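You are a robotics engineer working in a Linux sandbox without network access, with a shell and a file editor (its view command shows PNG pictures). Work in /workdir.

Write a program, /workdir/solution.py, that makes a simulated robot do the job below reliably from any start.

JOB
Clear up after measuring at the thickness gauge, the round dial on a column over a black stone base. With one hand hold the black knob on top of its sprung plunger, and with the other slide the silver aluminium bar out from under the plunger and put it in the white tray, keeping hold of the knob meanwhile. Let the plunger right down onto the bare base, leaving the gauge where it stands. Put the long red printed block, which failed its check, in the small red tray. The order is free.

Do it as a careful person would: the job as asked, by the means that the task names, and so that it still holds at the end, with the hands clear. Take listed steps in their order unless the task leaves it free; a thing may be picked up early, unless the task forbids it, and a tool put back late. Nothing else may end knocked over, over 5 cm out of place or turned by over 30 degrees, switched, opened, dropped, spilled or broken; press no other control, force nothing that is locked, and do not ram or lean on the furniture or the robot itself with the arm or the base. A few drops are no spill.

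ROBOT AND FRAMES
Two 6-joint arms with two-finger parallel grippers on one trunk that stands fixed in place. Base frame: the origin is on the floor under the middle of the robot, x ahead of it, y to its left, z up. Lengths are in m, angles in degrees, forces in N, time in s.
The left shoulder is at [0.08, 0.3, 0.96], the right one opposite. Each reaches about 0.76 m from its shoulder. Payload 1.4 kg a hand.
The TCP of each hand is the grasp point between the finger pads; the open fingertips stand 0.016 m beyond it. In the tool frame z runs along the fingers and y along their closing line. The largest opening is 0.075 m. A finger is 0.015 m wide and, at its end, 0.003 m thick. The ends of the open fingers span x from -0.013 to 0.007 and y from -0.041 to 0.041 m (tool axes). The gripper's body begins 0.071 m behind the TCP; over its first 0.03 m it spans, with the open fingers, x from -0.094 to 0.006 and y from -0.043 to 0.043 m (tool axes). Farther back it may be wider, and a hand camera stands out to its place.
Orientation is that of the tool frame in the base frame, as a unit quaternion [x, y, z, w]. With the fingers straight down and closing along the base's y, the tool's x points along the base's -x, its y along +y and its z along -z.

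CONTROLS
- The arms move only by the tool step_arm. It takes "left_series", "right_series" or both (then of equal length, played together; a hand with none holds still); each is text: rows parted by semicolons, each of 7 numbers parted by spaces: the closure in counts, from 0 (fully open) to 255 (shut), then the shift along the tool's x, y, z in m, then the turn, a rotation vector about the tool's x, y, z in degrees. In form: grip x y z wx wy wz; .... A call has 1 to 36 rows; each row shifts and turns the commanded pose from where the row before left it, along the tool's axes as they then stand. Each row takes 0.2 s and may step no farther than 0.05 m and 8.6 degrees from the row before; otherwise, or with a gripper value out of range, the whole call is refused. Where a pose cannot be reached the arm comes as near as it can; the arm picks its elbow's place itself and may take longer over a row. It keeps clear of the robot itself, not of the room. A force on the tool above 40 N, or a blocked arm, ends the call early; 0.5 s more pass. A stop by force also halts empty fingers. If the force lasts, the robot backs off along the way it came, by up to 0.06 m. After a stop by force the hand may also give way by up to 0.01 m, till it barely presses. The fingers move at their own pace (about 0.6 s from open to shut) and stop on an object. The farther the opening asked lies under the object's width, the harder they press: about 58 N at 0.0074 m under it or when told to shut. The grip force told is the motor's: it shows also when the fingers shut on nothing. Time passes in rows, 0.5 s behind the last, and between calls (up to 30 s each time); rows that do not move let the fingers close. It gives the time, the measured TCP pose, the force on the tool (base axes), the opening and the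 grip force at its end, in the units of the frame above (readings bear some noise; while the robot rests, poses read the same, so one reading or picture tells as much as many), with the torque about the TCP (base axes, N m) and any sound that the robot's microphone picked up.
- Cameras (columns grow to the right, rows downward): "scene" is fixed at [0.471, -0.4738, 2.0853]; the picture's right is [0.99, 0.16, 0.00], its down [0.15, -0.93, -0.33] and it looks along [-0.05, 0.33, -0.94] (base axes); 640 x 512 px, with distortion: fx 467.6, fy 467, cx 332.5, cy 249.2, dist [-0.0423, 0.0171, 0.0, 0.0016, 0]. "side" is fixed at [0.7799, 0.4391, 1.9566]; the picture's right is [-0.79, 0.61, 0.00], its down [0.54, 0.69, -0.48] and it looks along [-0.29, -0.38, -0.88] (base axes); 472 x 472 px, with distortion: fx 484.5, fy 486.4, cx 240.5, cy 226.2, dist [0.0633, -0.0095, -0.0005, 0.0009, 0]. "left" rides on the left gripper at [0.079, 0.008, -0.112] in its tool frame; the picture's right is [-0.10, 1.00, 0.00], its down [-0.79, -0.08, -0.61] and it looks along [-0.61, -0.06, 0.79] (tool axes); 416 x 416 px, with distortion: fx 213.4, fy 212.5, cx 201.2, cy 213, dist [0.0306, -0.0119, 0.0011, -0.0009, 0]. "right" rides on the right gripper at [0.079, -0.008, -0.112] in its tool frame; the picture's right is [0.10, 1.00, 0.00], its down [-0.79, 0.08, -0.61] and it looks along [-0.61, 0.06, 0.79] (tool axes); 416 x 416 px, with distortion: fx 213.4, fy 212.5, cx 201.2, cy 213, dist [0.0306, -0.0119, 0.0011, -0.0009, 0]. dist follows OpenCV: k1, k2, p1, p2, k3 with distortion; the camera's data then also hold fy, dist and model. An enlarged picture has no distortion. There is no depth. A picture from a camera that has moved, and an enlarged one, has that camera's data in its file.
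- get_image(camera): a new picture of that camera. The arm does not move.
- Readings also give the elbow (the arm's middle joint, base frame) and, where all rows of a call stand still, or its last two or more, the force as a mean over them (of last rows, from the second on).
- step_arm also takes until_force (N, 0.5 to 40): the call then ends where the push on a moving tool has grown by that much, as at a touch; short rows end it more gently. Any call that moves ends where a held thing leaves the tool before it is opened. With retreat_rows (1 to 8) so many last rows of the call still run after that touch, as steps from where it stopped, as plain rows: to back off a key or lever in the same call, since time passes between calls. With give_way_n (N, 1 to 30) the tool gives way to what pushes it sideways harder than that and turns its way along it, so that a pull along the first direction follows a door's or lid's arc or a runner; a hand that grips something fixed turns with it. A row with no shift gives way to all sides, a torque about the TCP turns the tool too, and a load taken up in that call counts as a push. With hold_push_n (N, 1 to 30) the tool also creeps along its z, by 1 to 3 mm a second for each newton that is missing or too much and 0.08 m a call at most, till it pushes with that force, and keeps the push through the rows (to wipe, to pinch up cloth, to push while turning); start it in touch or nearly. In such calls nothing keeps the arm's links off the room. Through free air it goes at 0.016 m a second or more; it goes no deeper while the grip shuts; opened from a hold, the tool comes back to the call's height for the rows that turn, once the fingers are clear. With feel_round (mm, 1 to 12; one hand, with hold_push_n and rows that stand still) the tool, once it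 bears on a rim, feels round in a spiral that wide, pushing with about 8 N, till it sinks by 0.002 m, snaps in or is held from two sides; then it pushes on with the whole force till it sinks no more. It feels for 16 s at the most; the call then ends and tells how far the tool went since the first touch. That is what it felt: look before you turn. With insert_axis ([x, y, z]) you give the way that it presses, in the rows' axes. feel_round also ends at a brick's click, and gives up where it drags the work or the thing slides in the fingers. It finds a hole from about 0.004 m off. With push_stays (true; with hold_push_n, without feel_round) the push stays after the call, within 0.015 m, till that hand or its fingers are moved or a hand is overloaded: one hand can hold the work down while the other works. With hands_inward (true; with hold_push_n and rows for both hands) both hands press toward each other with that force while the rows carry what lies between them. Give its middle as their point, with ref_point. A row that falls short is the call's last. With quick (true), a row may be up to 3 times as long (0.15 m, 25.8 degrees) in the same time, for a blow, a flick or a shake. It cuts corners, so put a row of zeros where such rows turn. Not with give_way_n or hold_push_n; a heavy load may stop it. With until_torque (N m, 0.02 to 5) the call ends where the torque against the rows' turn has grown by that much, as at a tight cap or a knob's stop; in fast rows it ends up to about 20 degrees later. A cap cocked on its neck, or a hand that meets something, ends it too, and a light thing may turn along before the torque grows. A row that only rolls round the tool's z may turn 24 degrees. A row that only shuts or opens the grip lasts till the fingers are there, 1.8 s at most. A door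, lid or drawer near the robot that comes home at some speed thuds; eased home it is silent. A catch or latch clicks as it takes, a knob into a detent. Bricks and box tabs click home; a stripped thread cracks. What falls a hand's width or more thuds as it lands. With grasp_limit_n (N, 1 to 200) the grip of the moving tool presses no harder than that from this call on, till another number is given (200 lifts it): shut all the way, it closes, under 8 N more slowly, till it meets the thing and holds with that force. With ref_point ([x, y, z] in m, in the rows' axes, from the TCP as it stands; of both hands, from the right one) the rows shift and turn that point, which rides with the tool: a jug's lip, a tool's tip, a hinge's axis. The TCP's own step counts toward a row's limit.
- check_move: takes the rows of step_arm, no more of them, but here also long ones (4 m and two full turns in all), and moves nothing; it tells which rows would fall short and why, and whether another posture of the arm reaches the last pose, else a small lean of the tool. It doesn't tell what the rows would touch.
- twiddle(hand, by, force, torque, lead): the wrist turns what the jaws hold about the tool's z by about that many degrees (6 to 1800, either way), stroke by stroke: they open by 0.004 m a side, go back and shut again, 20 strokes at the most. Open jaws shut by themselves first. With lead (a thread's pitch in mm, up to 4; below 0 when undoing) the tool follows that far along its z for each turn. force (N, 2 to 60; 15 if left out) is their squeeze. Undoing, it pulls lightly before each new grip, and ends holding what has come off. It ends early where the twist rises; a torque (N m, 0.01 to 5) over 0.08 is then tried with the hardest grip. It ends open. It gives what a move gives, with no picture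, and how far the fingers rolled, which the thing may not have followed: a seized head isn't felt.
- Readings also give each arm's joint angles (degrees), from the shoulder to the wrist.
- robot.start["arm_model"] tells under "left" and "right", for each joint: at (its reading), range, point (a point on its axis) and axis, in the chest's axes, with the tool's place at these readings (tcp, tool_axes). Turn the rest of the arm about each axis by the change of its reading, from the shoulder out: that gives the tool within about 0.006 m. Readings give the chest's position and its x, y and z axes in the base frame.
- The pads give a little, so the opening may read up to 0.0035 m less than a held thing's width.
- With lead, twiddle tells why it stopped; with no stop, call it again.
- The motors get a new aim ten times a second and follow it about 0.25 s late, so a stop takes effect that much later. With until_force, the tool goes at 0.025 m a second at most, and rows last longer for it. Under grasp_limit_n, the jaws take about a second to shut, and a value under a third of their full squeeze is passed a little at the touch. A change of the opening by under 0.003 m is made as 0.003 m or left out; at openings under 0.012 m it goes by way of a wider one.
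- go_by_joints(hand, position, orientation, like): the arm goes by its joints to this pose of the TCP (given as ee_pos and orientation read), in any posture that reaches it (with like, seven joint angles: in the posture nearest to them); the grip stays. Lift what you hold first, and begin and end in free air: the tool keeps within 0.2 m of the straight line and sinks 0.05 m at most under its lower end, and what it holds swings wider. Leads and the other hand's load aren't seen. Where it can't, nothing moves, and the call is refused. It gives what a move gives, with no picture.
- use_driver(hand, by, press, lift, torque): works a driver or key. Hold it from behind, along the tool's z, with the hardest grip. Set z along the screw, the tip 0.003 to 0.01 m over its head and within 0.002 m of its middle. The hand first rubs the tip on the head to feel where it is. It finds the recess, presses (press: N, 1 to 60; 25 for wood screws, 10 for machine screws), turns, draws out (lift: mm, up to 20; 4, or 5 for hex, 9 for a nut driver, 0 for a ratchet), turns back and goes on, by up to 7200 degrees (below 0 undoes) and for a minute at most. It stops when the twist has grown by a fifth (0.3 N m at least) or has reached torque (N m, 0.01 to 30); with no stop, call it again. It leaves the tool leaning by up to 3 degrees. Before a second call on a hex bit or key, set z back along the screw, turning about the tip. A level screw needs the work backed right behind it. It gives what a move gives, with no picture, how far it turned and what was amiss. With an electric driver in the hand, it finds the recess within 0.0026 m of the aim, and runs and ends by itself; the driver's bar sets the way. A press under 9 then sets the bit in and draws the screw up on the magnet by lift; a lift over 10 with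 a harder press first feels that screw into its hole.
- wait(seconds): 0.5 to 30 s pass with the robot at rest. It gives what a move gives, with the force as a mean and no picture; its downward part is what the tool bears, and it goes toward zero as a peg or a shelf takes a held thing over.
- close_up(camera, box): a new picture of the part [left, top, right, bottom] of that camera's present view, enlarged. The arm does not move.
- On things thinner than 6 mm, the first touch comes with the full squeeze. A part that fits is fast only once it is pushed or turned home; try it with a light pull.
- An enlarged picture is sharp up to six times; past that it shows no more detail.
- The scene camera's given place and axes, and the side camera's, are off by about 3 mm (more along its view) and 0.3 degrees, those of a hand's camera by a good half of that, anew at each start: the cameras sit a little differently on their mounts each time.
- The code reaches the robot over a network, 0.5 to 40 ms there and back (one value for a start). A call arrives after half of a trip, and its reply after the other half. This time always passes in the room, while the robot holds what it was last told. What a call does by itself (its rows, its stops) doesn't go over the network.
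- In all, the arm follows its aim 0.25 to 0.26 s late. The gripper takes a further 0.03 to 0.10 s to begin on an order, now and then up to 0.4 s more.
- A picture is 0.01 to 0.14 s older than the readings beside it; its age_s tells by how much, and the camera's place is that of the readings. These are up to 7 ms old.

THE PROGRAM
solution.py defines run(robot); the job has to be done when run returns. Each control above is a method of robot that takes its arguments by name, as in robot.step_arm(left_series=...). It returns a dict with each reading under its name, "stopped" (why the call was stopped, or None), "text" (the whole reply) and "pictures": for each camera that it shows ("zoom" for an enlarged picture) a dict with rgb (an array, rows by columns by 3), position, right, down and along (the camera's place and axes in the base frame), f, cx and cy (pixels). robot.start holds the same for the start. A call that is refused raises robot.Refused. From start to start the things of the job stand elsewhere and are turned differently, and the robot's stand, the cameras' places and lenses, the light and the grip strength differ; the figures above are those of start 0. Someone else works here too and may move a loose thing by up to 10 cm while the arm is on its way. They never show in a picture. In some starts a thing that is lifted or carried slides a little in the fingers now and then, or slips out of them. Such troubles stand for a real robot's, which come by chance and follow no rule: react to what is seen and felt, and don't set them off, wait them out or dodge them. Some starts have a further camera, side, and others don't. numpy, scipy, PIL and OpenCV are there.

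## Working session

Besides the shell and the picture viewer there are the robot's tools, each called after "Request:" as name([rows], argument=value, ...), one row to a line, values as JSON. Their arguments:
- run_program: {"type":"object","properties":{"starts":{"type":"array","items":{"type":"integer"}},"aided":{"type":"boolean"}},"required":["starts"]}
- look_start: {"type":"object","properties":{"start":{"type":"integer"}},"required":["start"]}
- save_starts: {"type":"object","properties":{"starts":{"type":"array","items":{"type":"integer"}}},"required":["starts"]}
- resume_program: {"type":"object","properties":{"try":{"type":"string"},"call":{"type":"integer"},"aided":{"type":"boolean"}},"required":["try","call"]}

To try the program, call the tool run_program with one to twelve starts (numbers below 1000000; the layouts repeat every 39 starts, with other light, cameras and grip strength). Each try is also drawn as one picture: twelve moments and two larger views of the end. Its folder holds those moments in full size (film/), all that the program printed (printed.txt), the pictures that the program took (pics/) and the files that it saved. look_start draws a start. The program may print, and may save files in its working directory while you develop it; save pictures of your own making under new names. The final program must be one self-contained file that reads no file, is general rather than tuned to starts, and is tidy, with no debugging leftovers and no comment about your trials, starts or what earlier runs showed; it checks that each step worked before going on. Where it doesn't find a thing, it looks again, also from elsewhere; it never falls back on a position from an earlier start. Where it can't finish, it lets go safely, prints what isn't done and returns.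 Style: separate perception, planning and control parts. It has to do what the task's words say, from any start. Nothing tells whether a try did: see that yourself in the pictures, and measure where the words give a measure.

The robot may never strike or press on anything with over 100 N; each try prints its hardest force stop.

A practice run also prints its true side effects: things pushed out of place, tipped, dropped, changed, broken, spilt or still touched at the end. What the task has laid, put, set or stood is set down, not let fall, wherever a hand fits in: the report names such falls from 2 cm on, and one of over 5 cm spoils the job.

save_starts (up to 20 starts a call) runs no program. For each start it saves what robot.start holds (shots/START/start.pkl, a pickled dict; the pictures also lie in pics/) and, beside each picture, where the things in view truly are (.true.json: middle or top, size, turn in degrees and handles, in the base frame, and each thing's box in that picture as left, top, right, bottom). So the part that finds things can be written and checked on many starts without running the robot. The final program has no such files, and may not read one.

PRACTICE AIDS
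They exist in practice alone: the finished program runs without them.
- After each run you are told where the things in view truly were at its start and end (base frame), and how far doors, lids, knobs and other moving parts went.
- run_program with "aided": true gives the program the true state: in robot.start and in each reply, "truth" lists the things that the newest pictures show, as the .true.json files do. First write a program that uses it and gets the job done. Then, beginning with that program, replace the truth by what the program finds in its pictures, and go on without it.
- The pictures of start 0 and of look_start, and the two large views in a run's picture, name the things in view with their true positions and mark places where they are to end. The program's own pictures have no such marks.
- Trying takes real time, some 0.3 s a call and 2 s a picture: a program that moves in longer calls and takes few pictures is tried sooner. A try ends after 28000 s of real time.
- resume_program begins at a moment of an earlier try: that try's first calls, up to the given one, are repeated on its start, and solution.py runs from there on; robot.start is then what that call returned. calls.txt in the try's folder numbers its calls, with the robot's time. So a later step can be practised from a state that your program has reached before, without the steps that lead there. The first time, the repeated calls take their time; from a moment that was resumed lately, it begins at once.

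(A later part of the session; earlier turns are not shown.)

```bash
cd /workdir/dev; cat src/60_job.py
```

```text
# ======================================================================================
# Control: the skills
# ======================================================================================

FIRM_GRIP, LIGHT_GRIP = 40, 20     # N


class Worker:
    """What one hand can do with the help of the eyes."""

    def __init__(self, hand, eyes):
        self.hand, self.eyes = hand, eyes
        self.width = None          # of what it holds
        self.knob = None           # while it holds the knob: its pose with the plunger right down

    # ---- getting about

    def space(self, *ignored):
        return Space(self.eyes.others(*ignored), self.eyes.bench, self.eyes.rig.other(self.hand).spheres())

    def travel(self, q):
        """Goes to a posture clear of everything; with a load, as low as it can."""
        hand = self.hand
        if joint_room(q) < 0:
            raise Setback(f"the {hand.side} arm does not reach that far")
        way = (hand.arm, hand.joints, q, hand.shape(), self.space())
        if hand.load:
            hand.move(low_path(*way) or find_path(*way, 0.012) or any_path(*way), CARRY)
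            self.check_load()
        else:
            hand.move(any_path(*way), TRAVEL)

    def withdraw(self):
        hand, space = self.hand, self.space()
        if space.clearance(hand.arm, hand.joints, hand.shape()) < (0.008 if hand.load else 0.02):
            hand.move(way_out(hand.arm, hand.joints, hand.shape(), space), SLOW)

    def depart(self, shift):
        """Glides away from a place by a shift or, if the arm cannot, by some other way out."""
        hand = self.hand
        path = straight_path(hand.arm, hand.joints, shifted(hand.pose, shift))
        hand.move(path or way_out(hand.arm, hand.joints, hand.shape(), self.space()), SLOW)

    def park(self, swing=0):
        self.withdraw()
        self.travel(at_rest(swing))

    # ---- looking

    def locate(self, kind):
        """Finds a thing from above; if need be with the arm out of the way, or with the hand's
        own camera."""
        if self.eyes.confirm(kind):
            return
        if self.hand.load:
            self.eyes.rig.wait(1.5)
            if self.eyes.find(kind):
                return
            self.stop_over(None)
        for swing in (0, -40, 25):
            self.park(swing)
            if self.eyes.find(kind) or self.eyes.search(kind, self.hand.side):
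                return
        raise Setback(f"the {kind.name} is not to be seen")

    def inspect(self, kind):
        """Looks from close by for a thing that may have fallen, or been knocked aside."""
        eyes, point = self.eyes, self.eyes[kind].middle
        near = [other for other in eyes.others(PLUNGER, BLOCK, BAR) if other.distance(point[None])[0] < 0.06]
        self.hand.open()
        self.travel(viewpoint(self.hand.arm, point, self.hand.arm.heading_to(point), 75, self.space()))
        for other in near:
            eyes.look(self.hand, other, spread=0.003)
        return eyes.look_round(self.hand, kind, 0.021, SURE) or eyes.look_round(self.hand, kind, 0.054, SURE)

    def trace(self, kind):
        """Finds the block or the bar, which may lie on or in another thing, or lean against it."""
        eyes = self.eyes
        if eyes.knows(kind) and not eyes.trusts(kind) and self.inspect(kind):
            return
        if not (eyes.trusts(kind) and eyes.bearers(kind)):
            self.locate(kind)
            if eyes.bearers(kind) and not self.inspect(kind):
                raise Setback(f"the {kind.name} is not to be made out")

    def look(self, *kinds, spread=0.002):
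        """Gives those of the things that the hand's camera finds; the first has to be among them."""
        seen = self.eyes.look(self.hand, *kinds, spread=spread)
        if not seen:
            self.eyes.rig.wait(2)
            seen = self.eyes.look(self.hand, *kinds, spread=spread + 0.003)
        if not seen:
            self.eyes.doubt(kinds[0])
            raise Setback(f"the {kinds[0].name} is not where it was")
        return seen

    def view(self, point, heading, pitch, *kinds, spread=0.003):
        """Looks at things from a distance."""
        self.travel(viewpoint(self.hand.arm, point, heading, pitch, self.space()))
        return self.look(*kinds, spread=spread)

    def align(self, wanted, tolerances, *kinds):
        """Looks and corrects until the hand is seen to be at the pose that wanted() gives."""
        hand = self.hand
        for _ in range(6):
            goal = wanted()
            weights = strictness(goal, *tolerances)
            if max(np.divide(apart(hand.pose, goal), (CREEP, 3))) > 1:
                hand.creep(goal, weights, 0)
            hand.settle(goal, 1.3 * weights)
            self.look(*kinds, spread=0.001)
            if hand.miss(wanted(), weights) <= 1:
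                return
        if hand.miss(wanted(), weights) > 2:
            raise Setback(f"the {hand.side} hand does not line up with the {kinds[0].name}")

    def descend(self, corners, tolerances, near_enough):
        """Creeps down through some poses. Where the hand stays above its way, it ends over the
        last pose if it is near enough to that, and else goes back up."""
        hand, corners, sag = self.hand, [self.hand.pose, *corners], self.hand.sag
        stops = [between(a, b, share) for a, b in zip(corners, corners[1:])
                 for share in np.linspace(0, 1, max(round(apart(a, b)[0] / CREEP), 1) + 1)[1:]]
        end = stops[-1]
        for stop in stops:
            hand.creep(stop, strictness(stop, *tolerances, 0.003), 1)
            if hand.pose[2, 3] > stop[2, 3] + 0.005:
                hand.relax(sag)
                if hand.pose[2, 3] > end[2, 3] + near_enough:
                    hand.glide(corners[0])
                    raise Setback(f"something is in the way of the {hand.side} hand")
                end = shifted(end, (hand.pose[2, 3] - end[2, 3]) * Z)
                break
        hand.settle(end, strictness(end, *tolerances, 0.003), 1)

    # ---- picking and placing

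    def take(self, kind, grasp, force=FIRM_GRIP):
        hand = self.hand
        hand.shut(force)
        if not hand.grips(grasp.width):
            self.eyes.doubt(kind)
            raise Setback(f"the {kind.name} is not squarely between the fingers")
        hand.load, self.width = gripped(self.eyes[kind], hand.pose, grasp), grasp.width
        self.eyes.forget(kind)

    def check_load(self):
        if not self.hand.grips(self.width):
            raise Setback(f"the {self.hand.load.name} has slipped out of the fingers")

    def fallen(self):
        """The load as it comes to lie if it leaves the fingers now."""
        held = self.hand.held
        return held.resting() if len(held.walls) else next(resting_places(held, self.eyes.others(held), 0))

    def let_go(self, room):
        self.check_load()
        self.eyes.keep(self.fallen())
        self.hand.open(self.width + room)

    def reach_down(self, grasp, *scene):
        """Brings the open fingers down round the last of these things, which lies in the first."""
        hand, eyes, kind = self.hand, self.eyes, scene[-1]
        above = GRIP_DEPTH + HOVER + max(BENCH + brim(scene[0]) - apply(eyes[kind].pose, eyes[kind].size * Z)[2], 0)
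        across = np.clip((grasp.opening - grasp.width) / 6, 0.0008, 0.002)

        def over(height):
            T = eyes[kind].pose @ grasp.tool
            return shifted(T, height * (Z - T[2, 1] * T[:3, 1]))

        hand.open(grasp.opening)
        self.travel(hand.arm.joints(over(above + HOVER / 2)))
        self.look(*scene)
        self.align(lambda: over(above), (0.003, across, 0.003), *scene)
        self.descend([over(0)], (0.003, 1.5 * across), 0.006)

    def pick(self, kind, tray):
        """Takes a lying thing, in a way that serves for the tray."""
        hand, eyes = self.hand, self.eyes

        def choose(near=None):
            grasp = choose_grasp(hand.arm, eyes[kind], eyes[tray], self.space(kind), near)
            if grasp is None:
                raise OutOfReach(f"the {kind.name} or the {tray.name} is out of reach")
            return grasp

        scene = eyes.bearers(kind) + [kind]
        if scene[0].name != tray.name:
            self.locate(tray)
        first = choose()
        hand.open()
        if kind not in self.view(eyes[kind].middle, *heading_and_pitch(eyes[kind].pose @ first.tool), *scene):
            eyes.doubt(kind)
            raise Setback(f"the {kind.name} is not where it was")
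        if scene[0].name != tray.name and not eyes.confirm(tray):
            raise Setback(f"the {tray.name} is not where it was")
        grasp = choose(near=eyes[kind].pose @ first.tool)
        self.reach_down(grasp, *scene)
        self.take(kind, grasp)
        if scene[0].name == GAUGE.name:
            self.withdraw()
        else:
            self.depart((brim(scene[0]) + 0.008) * Z)

    def carry_over(self, tray, T):
        """Brings the load over a tray; if that has gone, the hand goes back to clear the view."""
        hand, start = self.hand, self.hand.pose
        self.travel(hand.arm.joints(T))
        try:
            self.look(tray, spread=0.003)
        except Setback:
            self.travel(hand.arm.joints(shifted(start, max(T[2, 3] - start[2, 3], 0) * Z)))
            raise

    def lay(self, tray):
        """Lays the load in a tray; False if it is not held in a way that serves for that."""
        hand, eyes, kind = self.hand, self.eyes, self.hand.load

        def plan(near=None):
            berth, cost = placement(hand.arm, hand.load, self.width, eyes[tray], self.space(), near)
            return berth if cost < (AWKWARD if near is None else 2 * AWKWARD) else None

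        def tool(load_pose, height=0.0):
            return shifted(eyes[tray].pose @ load_pose @ inverse(hand.load.pose), height * Z)

        berth = plan()
        if berth:
            self.carry_over(tray, tool(berth.entry, 1.6 * HOVER))
            berth = plan(near=tool(berth.release))
        if berth is None:
            return False
        self.align(lambda: tool(berth.entry, HOVER), (*berth.tolerance, 0.003), tray)
        self.check_load()
        self.descend([tool(berth.entry), tool(berth.release)], 1.3 * np.array(berth.tolerance), 0.01)
        self.let_go(LET_GO)
        eyes.doubt(kind)
        self.rise_from(tray)
        return True

    def rise_from(self, tray):
        hand = self.hand
        hand.creep(shifted(hand.pose, 0.012 * Z), strictness(hand.pose, 0.003, 0.002, 0.005), 0)
        self.depart((BENCH + tray.size[2] + 0.025 - hand.pose[2, 3]) * Z)

    def stop_over(self, tray):
        """Sets the load down on the bench; given a tray, so that it can be taken anew for that."""
        hand = self.hand
        T, _ = stopover(hand.arm, hand.load, tray and self.eyes[tray], self.space(), hand.held.middle)
        if T is None:
            raise OutOfReach(f"there is no good place for the {hand.load.name}")
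        self.travel(hand.arm.joints(shifted(T, 0.025 * Z)))
        hand.creep(shifted(T, -0.003 * Z), strictness(T, 0.004, 0.004, 0.003), 1)
        self.let_go(0.02)
        self.withdraw()

    def put(self, kind, tray):
        """One go at getting a thing into a tray, from wherever it is now."""
        hand, eyes = self.hand, self.eyes
        for _ in range(4):
            if hand.load:
                self.locate(tray)
            else:
                self.trace(kind)
                if eyes.knows(tray) and lies_in(eyes[kind], eyes[tray]):
                    return
                self.pick(kind, tray)
            if self.lay(tray):
                self.look(tray, spread=0.003)
                if eyes.look_round(hand, kind, 0.021, CERTAIN) and lies_in(eyes[kind], eyes[tray]):
                    return
            else:
                self.stop_over(tray)
        raise Setback(f"the {kind.name} does not lie in the {tray.name}")

    def slide_tray(self, tray, offset):
        """Pinches a wall of a tray and slides it to a pose, given in the frame of its home."""
        hand, eyes = self.hand, self.eyes

        def goal():
            return eyes.homes.get(tray.name, eyes[tray].pose) @ offset

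        def choose():
            grasp, _ = wall_grasp(hand.arm, eyes[tray], goal(), self.space(tray))
            if grasp is None:
                raise Setback(f"the {tray.name} is out of reach")
            return grasp

        heading, pitch = heading_and_pitch(eyes[tray].pose @ choose().tool)
        hand.open()
        self.withdraw()
        self.view(eyes[tray].middle, heading, pitch, tray)
        grasp = choose()
        self.reach_down(grasp, tray)
        stood = eyes[tray]
        contents = [thing for thing in eyes.others(tray) if is_over(thing, stood)]
        eyes.homes.setdefault(tray.name, stood.pose)
        place = eyes.homes[tray.name] @ offset
        self.take(tray, grasp, LIGHT_GRIP)
        try:
            T = shifted(place @ inverse(hand.held.pose) @ hand.pose, 0.001 * Z)
            hand.creep(T, strictness(T, 0.003, 0.003, 0.002), 3)
        finally:
            eyes.keep(self.fallen())
            eyes.keep(*(thing.at(eyes[tray].pose @ inverse(stood.pose) @ thing.pose) for thing in contents))
            hand.open(WALL_GAP - 0.008)
        self.rise_from(tray)
        self.look(tray, spread=0.004)
        if max(np.divide(apart(eyes[tray].pose, place), (0.015, 10))) > 1:
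            raise Setback(f"the {tray.name} has not come along")

    # ---- the knob

    def hold_knob(self):
        hand, eyes = self.hand, self.eyes

        def knob(back=0.0):
            T = eyes[PLUNGER].pose @ grip
            return shifted(T, -back * T[:3, 2])

        grip, _ = knob_grasp(hand.arm, eyes[PLUNGER], self.space(PLUNGER))
        if grip is None:
            raise Setback("the knob is out of reach")
        hand.open()
        self.withdraw()
        self.view(eyes[GAUGE].middle + 0.02 * Z, heading_and_pitch(knob())[0], 42, *eyes.gauge_parts())
        self.travel(hand.arm.joints(knob(0.045)))
        self.look(GAUGE, PLUNGER)
        hand.glide(knob())
        self.look(GAUGE, PLUNGER)
        self.align(knob, (0.003, 0.001, 0.002), GAUGE, PLUNGER)
        hand.shut(LIGHT_GRIP)
        if not hand.grips(KNOB_WIDTH):
            raise Setback("the knob is not between the fingers")
        self.knob = shifted(hand.pose, (BENCH + STONE - eyes[PLUNGER].pose[2, 3]) * Z)

    def move_plunger(self, height):
        """Moves the plunger's foot toward a height over the base; gives the height that it got to."""
        hand, goal = self.hand, shifted(self.knob, height * Z)
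        self.check_knob()
        hand.creep(goal, strictness(goal, 0.002, 0.0015, 0.002), 3)
        self.check_knob()
        reached = hand.pose[2, 3] - self.knob[2, 3]
        self.eyes.keep(plunger_on(self.eyes[GAUGE].pose, reached))
        return reached

    def check_knob(self):
        if not self.hand.grips(KNOB_WIDTH):
            raise Setback("the knob has slipped out of the fingers")

    def plunger_rest(self):
        """The height over the base of what lies under the plunger."""
        under = apply(self.eyes[GAUGE].pose, [(PLUNGER_X, 0, STONE + 0.01)])
        return BAR.size[2] if self.eyes.knows(BAR) and self.eyes[BAR].distance(under)[0] < 0.003 else 0.0

    def lower_plunger(self):
        """Lowers the plunger until it bears on what is under it, lets go, and gives the height
        that it is then seen at."""
        hand, rest = self.hand, self.plunger_rest()
        for beyond in (0.005, 0.01):
            if self.move_plunger(rest - beyond) > rest - beyond + 0.0025:
                break
        self.leave_knob()
        self.look(GAUGE, PLUNGER, spread=0.003)
        return self.eyes[PLUNGER].pose[2, 3] - BENCH - STONE

    def leave_knob(self):
        self.hand.open()
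        self.knob = None
        self.eyes.keep(plunger_on(self.eyes[GAUGE].pose, self.plunger_rest()))
        self.depart(-0.05 * self.hand.pose[:3, 2])

    # ---- the bar on the gauge

    def choose_end(self):
        grasp, _ = end_grasp(self.hand.arm, self.eyes[BAR], self.eyes[GAUGE], self.space(BAR))
        if grasp is None:
            raise Setback("the bar is out of reach")
        return grasp

    def reach_for_bar(self):
        """Brings the open fingers round the end of the bar; gives the grasp."""
        hand, eyes = self.hand, self.eyes
        T = eyes[BAR].pose @ self.choose_end().tool
        hand.open()
        self.view(T[:3, 3], *heading_and_pitch(T), GAUGE, BAR, PLUNGER)
        grasp = self.choose_end()
        hand.open(grasp.opening)
        self.travel(hand.arm.joints(shifted(backed(eyes[BAR].pose @ grasp.tool, 0.035), 0.008 * Z)))
        return self.close_in()

    def close_in(self):
        hand, eyes = self.hand, self.eyes
        self.look(GAUGE, BAR, PLUNGER)
        grasp = self.choose_end()
        if grasp.opening > hand.opening + 0.003:
            hand.open(grasp.opening)
        self.align(lambda: eyes[BAR].pose @ grasp.tool, (0.002, 0.0015, 0.002), GAUGE, BAR, PLUNGER)
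        return grasp

    def slide_bar_out(self, grasp):
        """Draws the bar as far as the base bears it, takes it anew nearer to its middle and draws
        it clear of the plunger."""
        hand, eyes = self.hand, self.eyes
        self.take(BAR, grasp)
        shift = last_rest(hand.held, eyes[GAUGE], np.cross(Z, hand.pose[:3, 1]))
        if shift is not None:
            hand.creep(shifted(hand.pose, shift + 0.002 * Z), strictness(hand.pose, 0.003, 0.002, 0.002), 2)
            self.let_go(0.02)
            self.take(BAR, self.close_in())
        start, back = hand.pose, np.cross(Z, hand.pose[:3, 1])
        way = max(((eyes[PLUNGER].middle - hand.held.corners()) @ back).max(), 0) + 0.016
        hand.creep(shifted(start, way * back + 0.004 * Z), strictness(start, 0.003, 0.002, 0.002), 0)
        self.depart(0.024 * back + 0.012 * Z)

    # ---- after a setback

    def recover(self):
        """Opens fingers that have lost what they held, and gets clear of things."""
        hand = self.hand
        if self.knob is not None:
            if not hand.grips(KNOB_WIDTH):
                self.leave_knob()
            return
        if hand.closure == 255 and not (hand.load and hand.grips(self.width)):
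            if hand.load:
                self.eyes.keep(self.fallen())
                self.eyes.doubt(hand.load)
            hand.open(hand.opening + 0.025)
        self.withdraw()

    def stand_down(self):
        """Gently gives up whatever the hand still holds."""
        if self.knob is not None:
            self.lower_plunger()
        elif self.hand.load:
            self.stop_over(None)


# ======================================================================================
# The job
# ======================================================================================

class Job:
    def __init__(self, robot):
        self.rig = Rig(robot)
        self.eyes = Eyes(self.rig)
        self.workers = [Worker(hand, self.eyes) for hand in self.rig.hands.values()]

    def persist(self, step, *arguments, tries=5):
        """Carries out a step, anew after each setback. Gives the last setback if all tries fail."""
        for _ in range(tries):
            try:
                step(*arguments)
                return None
            except Setback as setback:
                reason = setback
            for worker in self.workers:
                with contextlib.suppress(Setback):
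                    worker.recover()
        return reason

    def nearest(self, *kinds):
        """The worker that has the shortest reach to all of these things."""
        places = [self.eyes[kind].middle for kind in kinds if self.eyes.knows(kind)]
        return min(self.workers, key=lambda worker: max(
            (np.linalg.norm(place - worker.hand.arm.root) for place in places), default=0))

    def survey(self):
        """Draws the arms back and finds the gauge, and with it the bench; notes the other things."""
        for hand in self.rig.hands.values():
            hand.move([hand.joints, at_rest(hand.joints[0])], TRAVEL)
        self.workers[-1].locate(GAUGE)
        self.eyes.bench = self.eyes[GAUGE].pose @ pose(place=-GAUGE.size[0] / 2 * X)
        for kind in (RED_TRAY, BLOCK, WHITE_TRAY):
            self.eyes.find(kind)

    def slider(self, tray, goal):
        """The free worker for which it is easiest to slide a tray to a pose, and the cost."""
        free = [worker for worker in self.workers if worker.knob is None]
        return cheapest([(0, worker) for worker in free],
                        lambda worker: wall_grasp(worker.hand.arm, self.eyes[tray], goal, worker.space(tray))[1])

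    def slide(self, tray, goal):
        worker, _ = self.slider(tray, goal)
        if worker is None:
            raise Setback(f"the {tray.name} is out of reach")
        worker.slide_tray(tray, inverse(self.eyes.homes.get(tray.name, self.eyes[tray].pose)) @ goal)
        worker.park()

    def fetch(self, tray, user, loads, hindrance=lambda tray: 0):
        """Has a tray slid to where a worker can lay one of the loads in it."""
        home = self.eyes.homes.get(tray.name, self.eyes[tray].pose)
        places = tray_places(user.hand.arm, self.eyes[tray], home, loads, user.space(tray))
        goal, _ = cheapest(places, lambda T: hindrance(tray.at(T)) + self.slider(tray, T)[1] / 4, 1.5)
        if goal is None:
            raise Setback(f"the {tray.name} cannot be brought within reach")
        self.slide(tray, goal)

    def stow(self, worker, kind, tray):
        """One go at getting a thing into its tray, which is slid nearer if it has to be."""
        try:
            worker.put(kind, tray)
        except OutOfReach:
            worker.stand_down()
            loads = sorted(grasps(worker.hand.arm, self.eyes[kind], worker.space(kind)), key=lambda way: way[0])
            if not loads:
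                raise Setback(f"the {kind.name} is out of reach") from None
            self.fetch(tray, worker, loads[:24])
            worker.put(kind, tray)

    def clear_block(self):
        busy = [worker for worker in self.workers if worker.hand.load]
        self.stow(busy[0] if busy else self.nearest(BLOCK, RED_TRAY), BLOCK, RED_TRAY)

    def ready_tray(self, puller):
        """Sees to it that the bar, as it comes off the gauge, can be laid in the white tray."""
        arm, eyes = puller.hand.arm, self.eyes
        tray, rest = eyes[WHITE_TRAY], puller.space(BAR, WHITE_TRAY)

        def drawing(tray):
            return extraction(arm, eyes[BAR], eyes[GAUGE], rest.including(tray))

        cost, grasp, load = drawing(tray)
        farther = tray.at(shifted(tray.pose, 0.012 * turn(Z, arm.heading_to(tray.middle))[:, 0]))
        if grasp and placement(arm, load, grasp.width, farther, rest.including(farther))[1] > HANDY:
            self.fetch(WHITE_TRAY, puller, [(0, grasp, load)], lambda tray: drawing(tray)[0] - cost)

    def put_back(self, tray):
        """Slides a tray back to where it stood, unless it is near enough to that."""
        home = self.eyes.homes.get(tray.name)
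        if home is not None and not in_place(self.eyes[tray].pose, home):
            self.slide(tray, home)

    def cast(self):
        """Who holds the knob, and who takes the bar."""
        def cost(pair):
            holder, puller = pair
            return (knob_grasp(holder.hand.arm, self.eyes[PLUNGER], holder.space(PLUNGER))[1]
                    + AWKWARD * (puller is not self.nearest(WHITE_TRAY))
                    + end_grasp(puller.hand.arm, self.eyes[BAR], self.eyes[GAUGE], puller.space(BAR))[1])

        least, pair = min(((cost(pair), pair) for pair in itertools.permutations(self.workers)), key=lambda item: item[0])
        if least == np.inf:
            raise Setback("the hands cannot reach both the knob and the bar")
        return pair

    def clear_gauge(self, holder, puller):
        """One go at getting the bar into its tray while the knob is held."""
        eyes = self.eyes
        if holder.knob is None:
            puller.locate(WHITE_TRAY)
            if holder.plunger_rest():
                holder.locate(GAUGE)
                self.ready_tray(puller)
            holder.hold_knob()
        if not puller.hand.load:
            puller.trace(BAR)
        if BAR in eyes.gauge_parts():
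            grasp = puller.reach_for_bar()
            if holder.move_plunger(BAR.size[2] + KNOB_LIFT) < BAR.size[2] + KNOB_LIFT / 2:
                raise Setback("the plunger does not come up")
            puller.slide_bar_out(grasp)
        self.stow(puller, BAR, WHITE_TRAY)

    def finish_gauge(self, holder):
        if holder.knob is None:
            holder.hold_knob()
        if holder.lower_plunger() > 0.005:
            raise Setback("the plunger is not down on the base")

    def report(self, what, setback):
        if setback:
            print(f"Not done: {what}, because {setback}.")
        return not setback

    def release_all(self):
        for worker in sorted(self.workers, key=lambda worker: worker.knob is not None):
            self.report(f"freeing the {worker.hand.side} hand", self.persist(worker.stand_down))

    def work(self):
        if not self.report("anything", self.persist(self.survey, tries=2)):
            return
        self.report("putting the block in the red tray", self.persist(self.clear_block, tries=10))
        self.release_all()
        try:
            holder, puller = self.cast()
        except Setback as setback:
            self.report("clearing the gauge", setback)
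            return
        if self.report("putting the bar in the white tray", self.persist(self.clear_gauge, holder, puller, tries=10)):
            self.persist(puller.park)
            self.report("lowering the plunger", self.persist(self.finish_gauge, holder, tries=2))

    def run(self):
        try:
            self.work()
        finally:
            self.release_all()
            for tray in (WHITE_TRAY, RED_TRAY):
                self.report(f"sliding the {tray.name} back", self.persist(self.put_back, tray, tries=3))
            for worker in self.workers:
                self.report(f"drawing back the {worker.hand.side} arm", self.persist(worker.park))


def run(robot):
    Job(robot).run()
```

```bash
cd /workdir/dev; cat src/50_control.py; cat src/40_paths.py
```

```text
# ======================================================================================
# Control: moving the arms and working the fingers
# ======================================================================================

ROWS_PER_CALL = 36
TRAVEL, CARRY, SLOW = 0.04, 0.025, 0.01                        # paces, in m a row
CREEP = 0.006                                                  # m between two readings
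FRICTION_LAG = np.array([0.1, 0.55, 0.25, 0.2, 0.15, 0.15])    # degrees that a joint trails by
MOST_SAG = 3.0                                                 # degrees; bounds the push when blocked
FINE_STEPS = np.array([0.5, 0.2, 0.4, 0.6, 0.6, 0.6])          # the shoulder sticks: spare it
OFFSET_PACE = 0.8                                              # degrees a row; see Hand.paced
READING_WEIGHTS = np.diag([1 / 0.0001] * 3 + [1 / 0.07] * 3)


class Setback(Exception):
    """A step did not work out."""


class OutOfReach(Setback):
    """A thing cannot be got into its tray where that stands."""


def strictness(T, along, across, up, angle=1.5):
    """Weights for missing a pose, from what may be missed along the hand's heading, along its
    closing line and upward (m), and in angle (degrees)."""
    axes = np.array([np.cross(T[:3, 1], Z) / along, T[:3, 1] / across, Z / up])
    return np.block([[axes, np.zeros((3, 3))], [np.zeros((3, 3)), np.eye(3) / angle]])


class Hand:
    """One arm with its gripper. Poses are true ones, as far as the calibration knows them."""

    def __init__(self, rig, side):
        self.rig, self.side = rig, side
        self.nominal = Arm(side)
        self.read()
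        self.first_pose = self.read_pose
        self.calibration = Calibration(side, self.joints)
        self.closure, self.load = 0, None                      # load: a thing, in the tool frame
        self.restart()

    def read(self):
        readings = self.rig.readings
        rotation = Rotation.from_quat(readings[self.side + "_orientation"]).as_matrix()
        self.read_pose = pose(rotation, readings[self.side + "_ee_pos"])
        rounded = np.delete(readings[self.side + "_joint angles"], 2)
        self.joints = self.nominal.nudged(rounded, self.read_pose, READING_WEIGHTS, np.full(6, 0.1))
        self.opening = readings[self.side + "_grip_width"]

    def restart(self):
        """Takes the place where the arm stands for the one that it was told."""
        self.aim, self.order, self.sag, self.way = self.read_pose, self.joints, np.zeros(6), np.zeros(6)

    @property
    def arm(self):
        return self.calibration.arm

    @property
    def pose(self):
        return self.arm.tool(self.joints)

    @property
    def held(self):
        return self.load.at(self.pose @ self.load.pose)

    def shape(self):
        """Spheres round the hand and its load, in the tool frame."""
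        spheres = hand_spheres(self.opening)
        return np.vstack([spheres, as_spheres(self.load.edges(Z, 0.008)[0])]) if self.load else spheres

    def spheres(self):
        return self.arm.spheres(self.joints, self.shape())

    def send(self, aims, **options):
        rows = []
        for aim in aims:
            step, self.aim = inverse(self.aim) @ aim, aim
            spin = np.degrees(Rotation.from_matrix(step[:3, :3]).as_rotvec())
            rows.append("%d %.5f %.5f %.5f %.3f %.3f %.3f" % (self.closure, *step[:3, 3], *spin))
        for first in range(0, len(rows), ROWS_PER_CALL):
            series = {self.side + "_series": ";".join(rows[first:first + ROWS_PER_CALL])}
            stopped = self.rig.step(**series, **options)
            if stopped:
                self.restart()
                raise Setback(f"the {self.side} arm was stopped: {stopped}")

    def paced(self, postures):
        """Puts in further postures where the offsets between links and motors change quickly, as
        they do near a stretched elbow: they follow slowly, and till then the tool is astray."""
        postures = [self.joints, *postures]
        changes = np.abs(np.diff([self.arm.link_angles(q) - q for q in postures], axis=0)).max(1)
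        return np.vstack([np.linspace(a, b, int(change / OFFSET_PACE) + 2)[1:]
                          for a, b, change in zip(postures, postures[1:], changes)])

    def follow(self, postures):
        """Goes through postures. Each joint is told to go farther than it is meant to, by its
        friction and by what it has been seen to sag."""
        orders, last = [], self.joints
        for q in self.paced(postures):
            turning = np.abs(q - last) > 0.1
            self.way, last = np.where(turning, np.sign(q - last), self.way), np.where(turning, q, last)
            orders.append(np.clip(q + self.sag + FRICTION_LAG * self.way, JOINT_LOW, JOINT_HIGH))
        orders, self.order = [(self.order + orders[0]) / 2] + orders, orders[-1]
        self.send([self.nominal.tool(order) for order in orders])
        seen = self.order - self.joints - FRICTION_LAG * self.way
        self.sag = np.clip(self.sag + 0.7 * (seen - self.sag), -MOST_SAG, MOST_SAG)

    def move(self, path, pace):
        if path is None:
            raise Setback(f"the {self.side} arm has no free way")
        self.follow(eased(self.arm, path, pace))

    def glide(self, goal, pace=SLOW):
        self.move(straight_path(self.arm, self.joints, goal), pace)

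    def miss(self, goal, weights):
        return np.abs(weights @ np.concatenate(difference(self.pose, goal))).max()

    def settle(self, goal, weights, tries=8):
        """Corrects the pose in small steps until it is within the weights of the goal."""
        for _ in range(tries):
            if self.miss(goal, weights) <= 1:
                break
            self.follow([self.arm.nudged(self.joints, goal, weights, FINE_STEPS)])

    def creep(self, goal, weights, tries=4):
        """Goes straight to a goal in short steps, each of which makes up for the last one's miss."""
        distance, angle = apart(self.pose, goal)
        path = straight_path(self.arm, self.joints, goal, round(max(distance / CREEP, angle / 3, 1)))
        if path is None:
            raise Setback(f"the {self.side} arm does not reach that far")
        for last, q in zip(path, path[1:]):
            self.follow([self.arm.nudged(self.joints + q - last, self.arm.tool(q), weights, FINE_STEPS)])
        self.settle(goal, weights, tries)

    def relax(self, sag):
        """Stops pushing on what blocks the arm, given the sag that it had while it was free."""
        self.sag = sag
        self.follow([self.joints])

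    def open(self, opening=OPEN):
        self.closure, self.load = int(round(255 * (1 - min(opening / OPEN, 1)))), None
        self.send([self.aim] * 2)

    def shut(self, force):
        self.closure = 255
        self.send([self.aim] * 3, grasp_limit_n=force)

    def grips(self, width, slack=0.004):
        return self.closure == 255 and -0.005 < self.opening - width < slack


class Rig:
    """The robot with its latest readings."""

    def __init__(self, robot):
        self.robot, self.readings = robot, robot.start
        self.hands = {side: Hand(self, side) for side in ("left", "right")}

    def other(self, hand):
        return self.hands["left" if hand.side == "right" else "right"]

    def note(self, readings):
        self.readings = readings
        for hand in self.hands.values():
            hand.read()

    def wait(self, seconds):
        self.note(self.robot.wait(seconds=seconds))

    def step(self, **arguments):
        """Calls step_arm; gives why it was stopped, if it was."""
        try:
            self.note(self.robot.step_arm(**arguments))
        except self.robot.Refused as refusal:
            return str(refusal)
        return self.readings["stopped"]


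# ======================================================================================
# Planning: free space and paths
# ======================================================================================

REST = np.array([0, -15, 110, 55, 90, 0.0])
# In the frame of the bench's front edge: the bench, and the room behind the strip that is worked
# on, which is left to small parts and to machines.
WORK_STRIP = 0.29
FURNITURE = Thing("furniture", None, (3, 3, 0), [Box((0, 1), (-1.2, 1.2), (-BENCH, 0))])
BACK_OF_BENCH = Thing("back of the bench", None, (3, 3, 0), [
    Box((WORK_STRIP, 1), (-1.2, 1.2), (0, 0.045)), Box((0.4, 1), (-1.2, 1.2), (0, 0.5))])


class Space:
    """What an arm has to keep clear of: the bench, things, and the other arm. The pose of the
    bench's front edge may still be unknown."""

    def __init__(self, things, bench, other=None):
        self.things, self.bench = things, bench
        self.fixed = [] if bench is None else [FURNITURE.at(bench), BACK_OF_BENCH.at(bench)]
        self.other = None if other is None else other[other[:, 3] > 0]

    def including(self, thing):
        return Space(self.things + [thing], self.bench, self.other)

    def gaps(self, spheres):
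        centres, radii = spheres[:, :3], spheres[:, 3]
        gaps = np.min([thing.distance(centres) for thing in self.fixed] or [centres[:, 2] - BENCH], axis=0)
        for thing in self.things:
            near = np.linalg.norm(centres - thing.middle, axis=1) < np.linalg.norm(thing.size) / 2 + 0.1
            if near.any():
                gaps[near] = np.minimum(gaps[near], thing.distance(centres[near]))
        if self.other is not None:
            spans = np.linalg.norm(centres[:, None] - self.other[:, :3], axis=2) - self.other[:, 3]
            gaps = np.minimum(gaps, spans.min(1))
        return gaps - radii

    def clearance(self, arm, q, hand):
        """The least distance of the arm from anything, its own upper links included."""
        spheres = arm.spheres(q, hand)
        own, links = spheres[:len(hand)], spheres[len(hand):len(hand) + 11]
        spans = np.linalg.norm(own[:, None, :3] - links[:, :3], axis=2) - links[:, 3] - own[:, 3:]
        return min(self.gaps(np.vstack([own, spheres[len(hand) + 3:]])).min(), spans.min() + 0.03)


def at_rest(swing):
    """The arm drawn back, with its first joint at this angle."""
    return REST + (swing, 0, 0, 0, 0, 0)


def passable(arm, ends, hand, space, margin):
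    """A test for the postures on a way: they keep the margin, or less where they are near an
    end that itself lies closer to things."""
    gaps = [(arm.tool(q), space.clearance(arm, q, hand)) for q in ends]

    def allowed(q):
        if joint_room(q) < min(1.5, *map(joint_room, ends)):
            return False
        T = arm.tool(q)
        least = min(margin, *(0.7 * gap - 0.001 + 0.12 * apart(T, end)[0] for end, gap in gaps))
        return space.clearance(arm, q, hand) >= least

    return allowed


def find_path(arm, start, goal, hand, space, margin):
    """Corner points of a free path in joint space, or None."""
    allowed = passable(arm, (start, goal), hand, space, margin)

    def free(a, b):
        count = int(np.abs((b - a) * (1, 1, 1, 0.6, 0.5, 0.3)).max() / 1.5) + 2
        shares = np.linspace(0, 1, count + 1)[1:-1]
        return all(allowed(a + (b - a) * share) for share in shares[np.argsort(np.abs(shares - 0.5))])

    def length(*corners):
        return sum(np.linalg.norm((b - a) * (1, 1, 1, 0.5, 0.4, 0.25)) for a, b in zip(corners, corners[1:]))

    if free(start, goal):
        return [start, goal]
    random = np.random.default_rng(0)
    vias = [REST]
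    for _ in range(400):
        share = np.clip(random.uniform(-0.3, 1.3), 0, 1)
        scatter = random.standard_normal(6) * (15, 20, 20, 20, 15, 15) * random.random()
        vias.append(np.clip(start + (goal - start) * share + scatter, JOINT_LOW + 4, JOINT_HIGH - 4))
    first, last = [], []
    for via in sorted(filter(allowed, vias), key=lambda via: length(start, via, goal))[:120]:
        onward, back = free(via, goal), free(start, via)
        if onward and back:
            return [start, via, goal]
        first += [via] * back
        last += [via] * onward
    for a, b in sorted(itertools.product(first, last), key=lambda pair: length(start, *pair, goal))[:80]:
        if free(a, b):
            return [start, a, b, goal]
    return None


def any_path(arm, start, goal, hand, space):
    """A free path, if need be a narrow one or one on which the arm is first drawn back; or None."""
    for stops in ((start, goal), (start, at_rest(start[0]), at_rest(goal[0]), goal)):
        legs = [find_path(arm, a, b, hand, space, 0.03) or find_path(arm, a, b, hand, space, 0.012)
                for a, b in zip(stops, stops[1:])]
        if all(legs):
            return [start] + [q for leg in legs for q in leg[1:]]
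    return None


def low_path(arm, start, goal, hand, space, margin=0.012):
    """A path on which the TCP goes straight, arching no higher than it has to, or None."""
    allowed = passable(arm, (start, goal), hand, space, margin)
    a, b = arm.tool(start)[:3, 3], arm.tool(goal)[:3, 3]
    shares = np.linspace(0, 1, int(np.abs(goal - start).max() / 2) + 8)[1:-1]
    for arch in (0, 0.01, 0.02, 0.035, 0.06):
        path = [arm.joints(pose(arm.tool(start + (goal - start) * share)[:3, :3],
                                a + (b - a) * share + arch * np.sin(np.pi * share) ** 0.6 * Z)) for share in shares]
        if all(map(allowed, path)):
            return [start, *path, goal]
    return None


def straight_path(arm, start, goal, steps=8):
    """A path on which the tool goes straight to a pose, or None."""
    first = arm.tool(start)
    path = [arm.joints(between(first, goal, share)) for share in np.linspace(0, 1, steps + 1)[1:]]
    return [start, *path] if min(map(joint_room, path)) > min(0, joint_room(start) - 1) else None


def way_out(arm, start, hand, space):
    """A short path that leads from among the things, upward if nothing is in the way."""
    T = arm.tool(start)
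    back = np.cross(Z, T[:3, 1])

    def room(path):
        return sum(min(space.clearance(arm, q, hand), 0.015) for q in path)

    shifts = (0.035 * Z, 0.035 * Z + 0.012 * back, -0.05 * T[:3, 2], 0.05 * back + 0.005 * Z)
    paths = [straight_path(arm, start, shifted(T, shift)) for shift in shifts]
    swings = ((0, -4, 0, 0, 0, 0), (-5, -1, 0, 0, 0, 0), (5, -1, 0, 0, 0, 0), (0, -11, 17, -6, 0, 0))
    paths += [list(np.linspace(start, start + swing, 9)) for swing in swings]
    return max(filter(None, paths), key=room)


def eased(arm, path, pace):
    """Postures along a path, at most pace (m) apart at the tool, starting and ending softly."""
    fine = np.vstack([np.linspace(a, b, int(np.abs(b - a).max() / 3) + 1, endpoint=False)
                      for a, b in zip(path, path[1:])] + [path[-1]])
    poses = [arm.tool(q) for q in fine]
    spans = np.array(list(itertools.starmap(apart, zip(poses, poses[1:])))) / (pace, 170 * pace)
    spans = np.maximum(spans.max(1), np.abs(np.diff(fine, axis=0)).max(1) / (250 * pace))
    effort = np.concatenate([[0], np.cumsum(spans + 1e-6)])
    for count in itertools.count(1):
        speed = np.minimum(np.minimum(np.arange(count) + 1, count - np.arange(count)) / 3, 1)
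        if speed.sum() >= effort[-1]:
            marks = np.cumsum(speed) / speed.sum() * effort[-1]
            return np.array([np.interp(marks, effort, angles) for angles in fine.T]).T
```

```bash
cd /workdir/dev; cat src/10_geometry.py; cat ed.py mk.sh
```

```text
import collections
import contextlib
import copy
import itertools

import cv2
import numpy as np
from scipy.spatial.transform import Rotation

# ======================================================================================
# Geometry: poses, solids and the shapes of the things
# ======================================================================================

BENCH = 0.86                       # height of the bench top
X, Y, Z = np.eye(3)


def turn(axis, degrees):
    """Rotation matrix about a unit axis."""
    return cv2.Rodrigues(np.radians(degrees) * np.asarray(axis, float))[0]


def pose(rotation=np.eye(3), place=(0, 0, 0)):
    T = np.eye(4)
    T[:3, :3], T[:3, 3] = rotation, place
    return T


def standing(x, y, yaw, z=BENCH):
    return pose(turn(Z, yaw), (x, y, z))


def inverse(T):
    return pose(T[:3, :3].T, -T[:3, :3].T @ T[:3, 3])


def apply(T, points):
    return np.asarray(points) @ T[:3, :3].T + T[:3, 3]


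def shifted(T, shift):
    return pose(T[:3, :3], T[:3, 3] + shift)


def swivel(point, degrees, axis=Z):
    """A turn about a line through a point, by default the upright one."""
    rotation = turn(axis, degrees)
    return pose(rotation, point - rotation @ point)


def yaw_of(T):
    return np.degrees(np.arctan2(T[1, 0], T[0, 0]))


def difference(A, B):
    """The shift (m) and the rotation vector (degrees) that lead from A to B, in base axes."""
    spin = Rotation.from_matrix(B[:3, :3] @ A[:3, :3].T).as_rotvec()
    return B[:3, 3] - A[:3, 3], np.degrees(spin)


def apart(A, B):
    shift, spin = difference(A, B)
    return np.linalg.norm(shift), np.linalg.norm(spin)


def moved(T, shift, spin):
    return pose(turn(spin, 1) @ T[:3, :3], T[:3, 3] + shift)


def between(A, B, share):
    shift, spin = difference(A, B)
    return moved(A, share * shift, share * spin)


def along_line(a, b, spacing):
    """Evenly spread points on a line, each with the line's direction."""
    a, b = np.asarray(a, float), np.asarray(b, float)
    length = np.linalg.norm(b - a)
    count = max(1, int(length / spacing))
    points = a + np.outer((np.arange(count) + 0.5) / count, b - a)
    return np.hstack([points, np.tile((b - a) / length, (count, 1))])


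def along_outline(half_x, half_y, radius, z, spacing):
    """Points and directions round a level rectangle with rounded corners (or a circle)."""
    samples = []
    cx, cy = half_x - radius, half_y - radius
    centres = np.array([(cx, cy, z), (-cx, cy, z), (-cx, -cy, z), (cx, -cy, z)])
    count = max(1, int(radius * np.pi / 2 / spacing))
    for k in range(4):
        angle = (k + (np.arange(count) + 0.5) / count) * np.pi / 2
        out = np.stack([np.cos(angle), np.sin(angle), 0 * angle], 1)
        samples.append(np.hstack([centres[k] + radius * out, np.cross(Z, out)]))
        side = radius * turn(Z, 90 * (k + 1))[:, 0]
        a, b = centres[k] + side, centres[(k + 1) % 4] + side
        if np.linalg.norm(b - a) > spacing:
            samples.append(along_line(a, b, spacing))
    return np.vstack(samples)


class Box:
    """A box, given by its extents in the frame of its thing, or in a frame set in that."""

    def __init__(self, x, y, z, drawn=True, frame=np.eye(4)):
        extent = np.array([x, y, z], float)
        self.frame = frame @ pose(place=extent.mean(1))
        self.half = (extent[:, 1] - extent[:, 0]) / 2
        self.drawn = drawn

    def corners(self):
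        return apply(self.frame, self.half * list(itertools.product((-1, 1), repeat=3)))

    def excess(self, p):
        return np.abs(p) - self.half

    def distance(self, points):
        over = self.excess(apply(inverse(self.frame), points))
        return np.linalg.norm(np.maximum(over, 0), axis=1) + np.minimum(over.max(1), 0)

    def passage(self, eye, rays, half):
        """Where rays from the eye enter and leave, as shares of their length."""
        a, b = (-half - eye) / rays, (half - eye) / rays
        return np.minimum(a, b).max(1), np.maximum(a, b).min(1)

    def hides(self, eye, points):
        to_own = inverse(self.frame)
        eye = apply(to_own, eye)
        rays = apply(to_own, points) - eye + 1e-9
        enter, leave = self.passage(eye, rays, np.maximum(self.half - 0.0003, 0.0002))
        return (enter < leave) & (enter < 1) & (leave > 0)

    def own_edges(self, eye, spacing):
        lines = []
        for axis in range(3):
            for signs in itertools.product((-1, 1), repeat=2):
                middle = np.insert(signs, axis, 0) * self.half
                reach = np.eye(3)[axis] * max(self.half[axis] - 0.0015, 0.0005)
                lines.append(along_line(middle - reach, middle + reach, spacing))
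        return np.vstack(lines)

    def edges(self, eye, spacing):
        own = self.own_edges(apply(inverse(self.frame), eye), spacing)
        return np.hstack([apply(self.frame, own[:, :3]), own[:, 3:] @ self.frame[:3, :3].T])


class Cylinder(Box):
    """A cylinder, upright unless it is given another rotation."""

    def __init__(self, centre, radius, length, rotation=np.eye(3)):
        self.frame = pose(rotation, centre)
        self.half = np.array([radius, radius, length / 2])
        self.drawn = True

    def excess(self, p):
        return np.stack([np.hypot(p[:, 0], p[:, 1]), np.abs(p[:, 2])], 1) - self.half[1:]

    def passage(self, eye, rays, half):
        enter, leave = super().passage(eye, rays, half)
        a, b = (rays[:, :2] ** 2).sum(1), rays[:, :2] @ eye[:2]
        root = np.sqrt(np.maximum(b * b - a * (eye[:2] @ eye[:2] - half[0] ** 2), 0))
        return np.maximum(enter, (-b - root) / a), np.minimum(leave, (-b + root) / a)

    def own_edges(self, eye, spacing):
        radius, _, end = self.half
        lines = [along_outline(radius, radius, radius, z, spacing) for z in (-end, end)]
        away = np.hypot(eye[0], eye[1])
        if away > radius:
            for sign in (-1, 1):
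                angle = np.arctan2(eye[1], eye[0]) + sign * np.arccos(radius / away)
                at = radius * np.array([np.cos(angle), np.sin(angle), 0])
                lines.append(along_line(at - end * Z, at + end * Z, spacing))
        return np.vstack(lines)


class Wire(Box):
    """A line through some points; it shows, but hides nothing."""

    def __init__(self, points):
        self.frame, self.points, self.drawn = pose(), points, True

    def hides(self, eye, points):
        return np.zeros(len(points), bool)

    def own_edges(self, eye, spacing):
        return np.vstack([along_line(a, b, spacing) for a, b in zip(self.points, self.points[1:])])


class Fillet:
    """A rounded edge that runs level round a rectangle with rounded corners."""

    def __init__(self, half_x, half_y, rounding, z, radius):
        self.outline, self.radius = (half_x - radius, half_y - radius, rounding - radius, z), radius

    def edges(self, eye, spacing):
        line = along_outline(*self.outline, spacing)
        aside = np.cross(line[:, 3:], line[:, :3] - eye)
        aside = np.pad(self.radius * aside / np.linalg.norm(aside, axis=1, keepdims=True), ((0, 0), (0, 3)))
        return np.vstack([line + aside, line - aside]) if self.radius else line


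class Flanks:
    """The upright silhouettes of a wall that runs round a rectangle with rounded corners."""

    def __init__(self, half_x, half_y, rounding, low, high):
        self.ring, self.rise = along_outline(half_x, half_y, rounding, low, 0.001)[:, :3], (high - low) * Z

    def edges(self, eye, spacing):
        rays = self.ring - eye
        bearing = np.arctan2(rays @ np.cross(Z, eye), -rays[:, :2] @ eye[:2])
        return np.vstack([along_line(at, at + self.rise, spacing)
                          for at in self.ring[[bearing.argmin(), bearing.argmax()]]])


class Thing:
    """Solids and further visible outlines, with a pose whose origin is the middle of the foot.
    A tray also has points within its walls."""

    def __init__(self, name, colour, size, solids, outlines=(), walls=()):
        self.name, self.colour, self.size = name, colour, np.array(size)
        self.solids, self.outlines, self.walls = solids, list(outlines), walls
        self.pose = None

    def at(self, T):
        other = copy.copy(self)
        other.pose = T
        return other

    @property
    def middle(self):
        return apply(self.pose, self.size[2] / 2 * Z)

    @property
    def level(self):
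        return bool(self.pose[2, 2] > np.cos(np.radians(6)))

    def resting(self, z=BENCH):
        """The thing as it would lie on a level surface right under it."""
        return self.at(standing(*self.middle[:2], yaw_of(self.pose), z))

    def tipped(self, axis, degrees):
        """The thing turned about one of its own axes, with its lowest corner as high as before."""
        other = self.at(swivel(self.middle, degrees, self.pose[:3, :3] @ axis) @ self.pose)
        return other.at(shifted(other.pose, (self.corners()[:, 2].min() - other.corners()[:, 2].min()) * Z))

    def corners(self):
        return apply(self.pose, np.vstack([solid.corners() for solid in self.solids]))

    def distance(self, points):
        own = apply(inverse(self.pose), points)
        return np.min([solid.distance(own) for solid in self.solids], axis=0)

    def hides(self, eye, points):
        to_own = inverse(self.pose)
        eye, own = apply(to_own, eye), apply(to_own, points)
        return np.any([solid.hides(eye, own) for solid in self.solids], axis=0)

    def edges(self, eye, spacing):
        """Points on all edges that could show from the eye, and the edges' directions there."""
        eye = apply(inverse(self.pose), eye)
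        parts = [solid for solid in self.solids if solid.drawn] + self.outlines
        own = np.vstack([part.edges(eye, spacing) for part in parts])
        return apply(self.pose, own[:, :3]), own[:, 3:] @ self.pose[:3, :3].T


def lies_in(thing, tray):
    """Whether a thing lies flat on the floor of a tray."""
    own = apply(inverse(tray.pose), thing.corners())
    return (np.abs(own[:, :2]) < tray.size[:2] / 2 + 0.002).all() and own[:, 2].max() < thing.size[2] + 0.01


def bedded(thing, tray):
    """A thing as it would lie flat on the floor of a tray, as near as can be to where it is."""
    own = inverse(tray.pose) @ thing.resting().pose
    play = np.maximum(tray.size[:2] / 2 - TRAY_WALL - np.abs(own[:2, :2]) @ thing.size[:2] / 2, 0)
    return thing.at(tray.pose @ pose(own[:3, :3], (*np.clip(own[:2, 3], -play, play), TRAY_FLOOR)))


def overlap(things, others):
    """How deep the walls of trays reach into any of the things."""
    return max([0, *(-thing.distance(apply(tray.pose, tray.walls)).min() for tray in things + others
                     for thing in things if len(tray.walls) and not len(thing.walls))])


def is_over(thing, other):
    """Whether the middle of a thing is over the footprint of another."""
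    return bool((np.abs(apply(inverse(other.pose), thing.middle)[:2]) < other.size[:2] / 2).all())


def lies_on(thing, other):
    return thing.level and is_over(thing, other)


def bearers(thing, others):
    """The nearest of the others, in a list, if the thing lies on or in it, or leans against it."""
    points = thing.edges(Z, 0.008)[0]
    under = [other for other in others if is_over(thing, other)]
    nearest = sorted(others, key=lambda other: other.distance(points).min())
    return (under or ([] if thing.level else nearest))[:1]


def tray(name, colour, size, wall, rounding, foot, floor_shows):
    a, b, height = size[0] / 2, size[1] / 2, size[2]
    upright = (foot, height - wall / 4)
    solids = [Box((foot - a, a - foot), (foot - b, b - foot), (0, TRAY_FLOOR), False)]
    ring = np.array([(a, rounding - b), (a, b - rounding), (a - rounding, b), (rounding - a, b)])
    ring = np.vstack([ring, -ring])
    for start, (dx, dy) in zip(ring, np.roll(ring, -1, 0) - ring):
        frame = standing(*start, np.degrees(np.arctan2(dy, dx)), 0)
        solids.append(Box((0, np.hypot(dx, dy)), (0, wall), upright, False, frame))
    outlines = [Fillet(a, b, rounding, height - wall / 2, wall / 2), Fillet(a, b, rounding, foot, foot),
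                Flanks(a, b, rounding, *upright)]
    if floor_shows:
        outlines.append(Fillet(a - wall, b - wall, rounding - wall, TRAY_FLOOR, 0))
    walls = [along_outline(a - wall / 2, b - wall / 2, rounding - wall / 2, z, 0.008)[:, :3]
             for z in (height / 2, height - wall / 2)]
    return Thing(name, colour, size, solids, outlines, np.vstack(walls))


def block(length, width, height):
    solid = Box((-length / 2, length / 2), (-width / 2, width / 2), (0, height))
    return Thing("block", "red", (length, width, height), [solid])


def slotted_bar(length, width):
    """A square bar with a tapering slot along each side."""
    end, half = length / 2, width / 2
    side = half * np.array([(0, -1, 1), (0, -0.355, 1), (0, -0.2, 0.7), (0, 0.2, 0.7), (0, 0.355, 1)])
    profile = np.vstack([side @ turn(X, 90 * k) for k in range(4)]) + half * Z
    outlines = [Wire(np.vstack([profile, profile[:1]]) + x * X) for x in (-end, end)]
    outlines += [Wire([point - end * X, point + end * X]) for k, point in enumerate(profile) if k % 5 not in (2, 3)]
    return Thing("bar", "pale", (length, width, width), [Box((-end, end), (-half, half), (0, width), False)], outlines)


# The gauge's x points from the dial's face to the column. Its plunger is a thing of its
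# own, with the origin under the foot.
STONE = 0.04                       # height of the gauge's base
PLUNGER_X = -0.033
KNOB_HEIGHT = 0.2045               # of the knob's middle over the plunger's foot
KNOB_WIDTH = 0.022
PLUNGER_TRAVEL = 0.04
GAUGE = Thing("gauge", "black", (0.16, 0.11, 0.23), [
    Box((-0.08, 0.08), (-0.055, 0.055), (0, STONE)),
    Cylinder((0.056, 0, 0.135), 0.009, 0.19),                             # column
    Box((-0.021, 0.07), (-0.013, 0.013), (0.152, 0.1715)),                # arm
    Box((0.014, 0.046), (-0.011, 0.011), (0.17, 0.184), False),           # power switch
    Cylinder((-0.034, 0, 0.16), 0.0382, 0.026, turn(Y, 90)),              # dial
    Box((-0.0478, -0.047), (-0.0265, 0.0265), (0.16, 0.182)),             # display
    Box((-0.053, -0.047), (-0.009, 0.009), (0.137, 0.149), False)])       # zero button
PLUNGER = Thing("plunger", "black", (KNOB_WIDTH, KNOB_WIDTH, 0.214), [
    Cylinder((0, 0, 0.0015), 0.004, 0.003),
    Cylinder((0, 0, 0.1), 0.0023, 0.192),
    Cylinder((0, 0, KNOB_HEIGHT), 0.0109, 0.018)])
BAR = slotted_bar(0.12, 0.02)
BLOCK, BLOCK_ON_SIDE = block(0.07, 0.04, 0.025), block(0.07, 0.025, 0.04)
TRAY_WALL, TRAY_FLOOR = 0.0023, 0.003
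WHITE_TRAY = tray("white tray", "pale", (0.13, 0.11, 0.0396), 0.0018, 0.0098, 0.0023, False)
RED_TRAY = tray("red tray", "red", (0.08, 0.056, 0.026), TRAY_WALL, 0.0057, 0.0022, True)


def stances(kind):
    """The shapes that a thing has as it lies on one or another of its faces."""
    return [BLOCK, BLOCK_ON_SIDE] if kind.name == BLOCK.name else [kind]


def brim(thing):
    """The height of a thing; of the gauge, that of its base."""
    return min(thing.size[2], STONE)


def sub(f,a,b,n=1):
    s=open('/workdir/dev/src/'+f).read();assert s.count(a)>=1,(f,a);assert n==0 or s.count(a)==n,(f,a,s.count(a));open('/workdir/dev/src/'+f,'w').write(s.replace(a,b))
def cut(f,a,b,new):
    s=open('/workdir/dev/src/'+f).read();assert s.count(a)==1,(f,a,s.count(a));i=s.index(a);j=s.index(b,i+len(a)) if b else len(s);open('/workdir/dev/src/'+f,'w').write(s[:i]+new+s[j:])
#!/bin/bash
cd /workdir/dev; if [ "$1" = final ]; then cat src/*.py > ../solution.py; elif [ "$1" = inject ]; then cat src/*.py hooks.py inject.py > ../solution.py; else cat src/*.py hooks.py > ../solution.py; fi; python -c "import ast;ast.parse(open('/workdir/solution.py').read())"; wc -l ../solution.py
```

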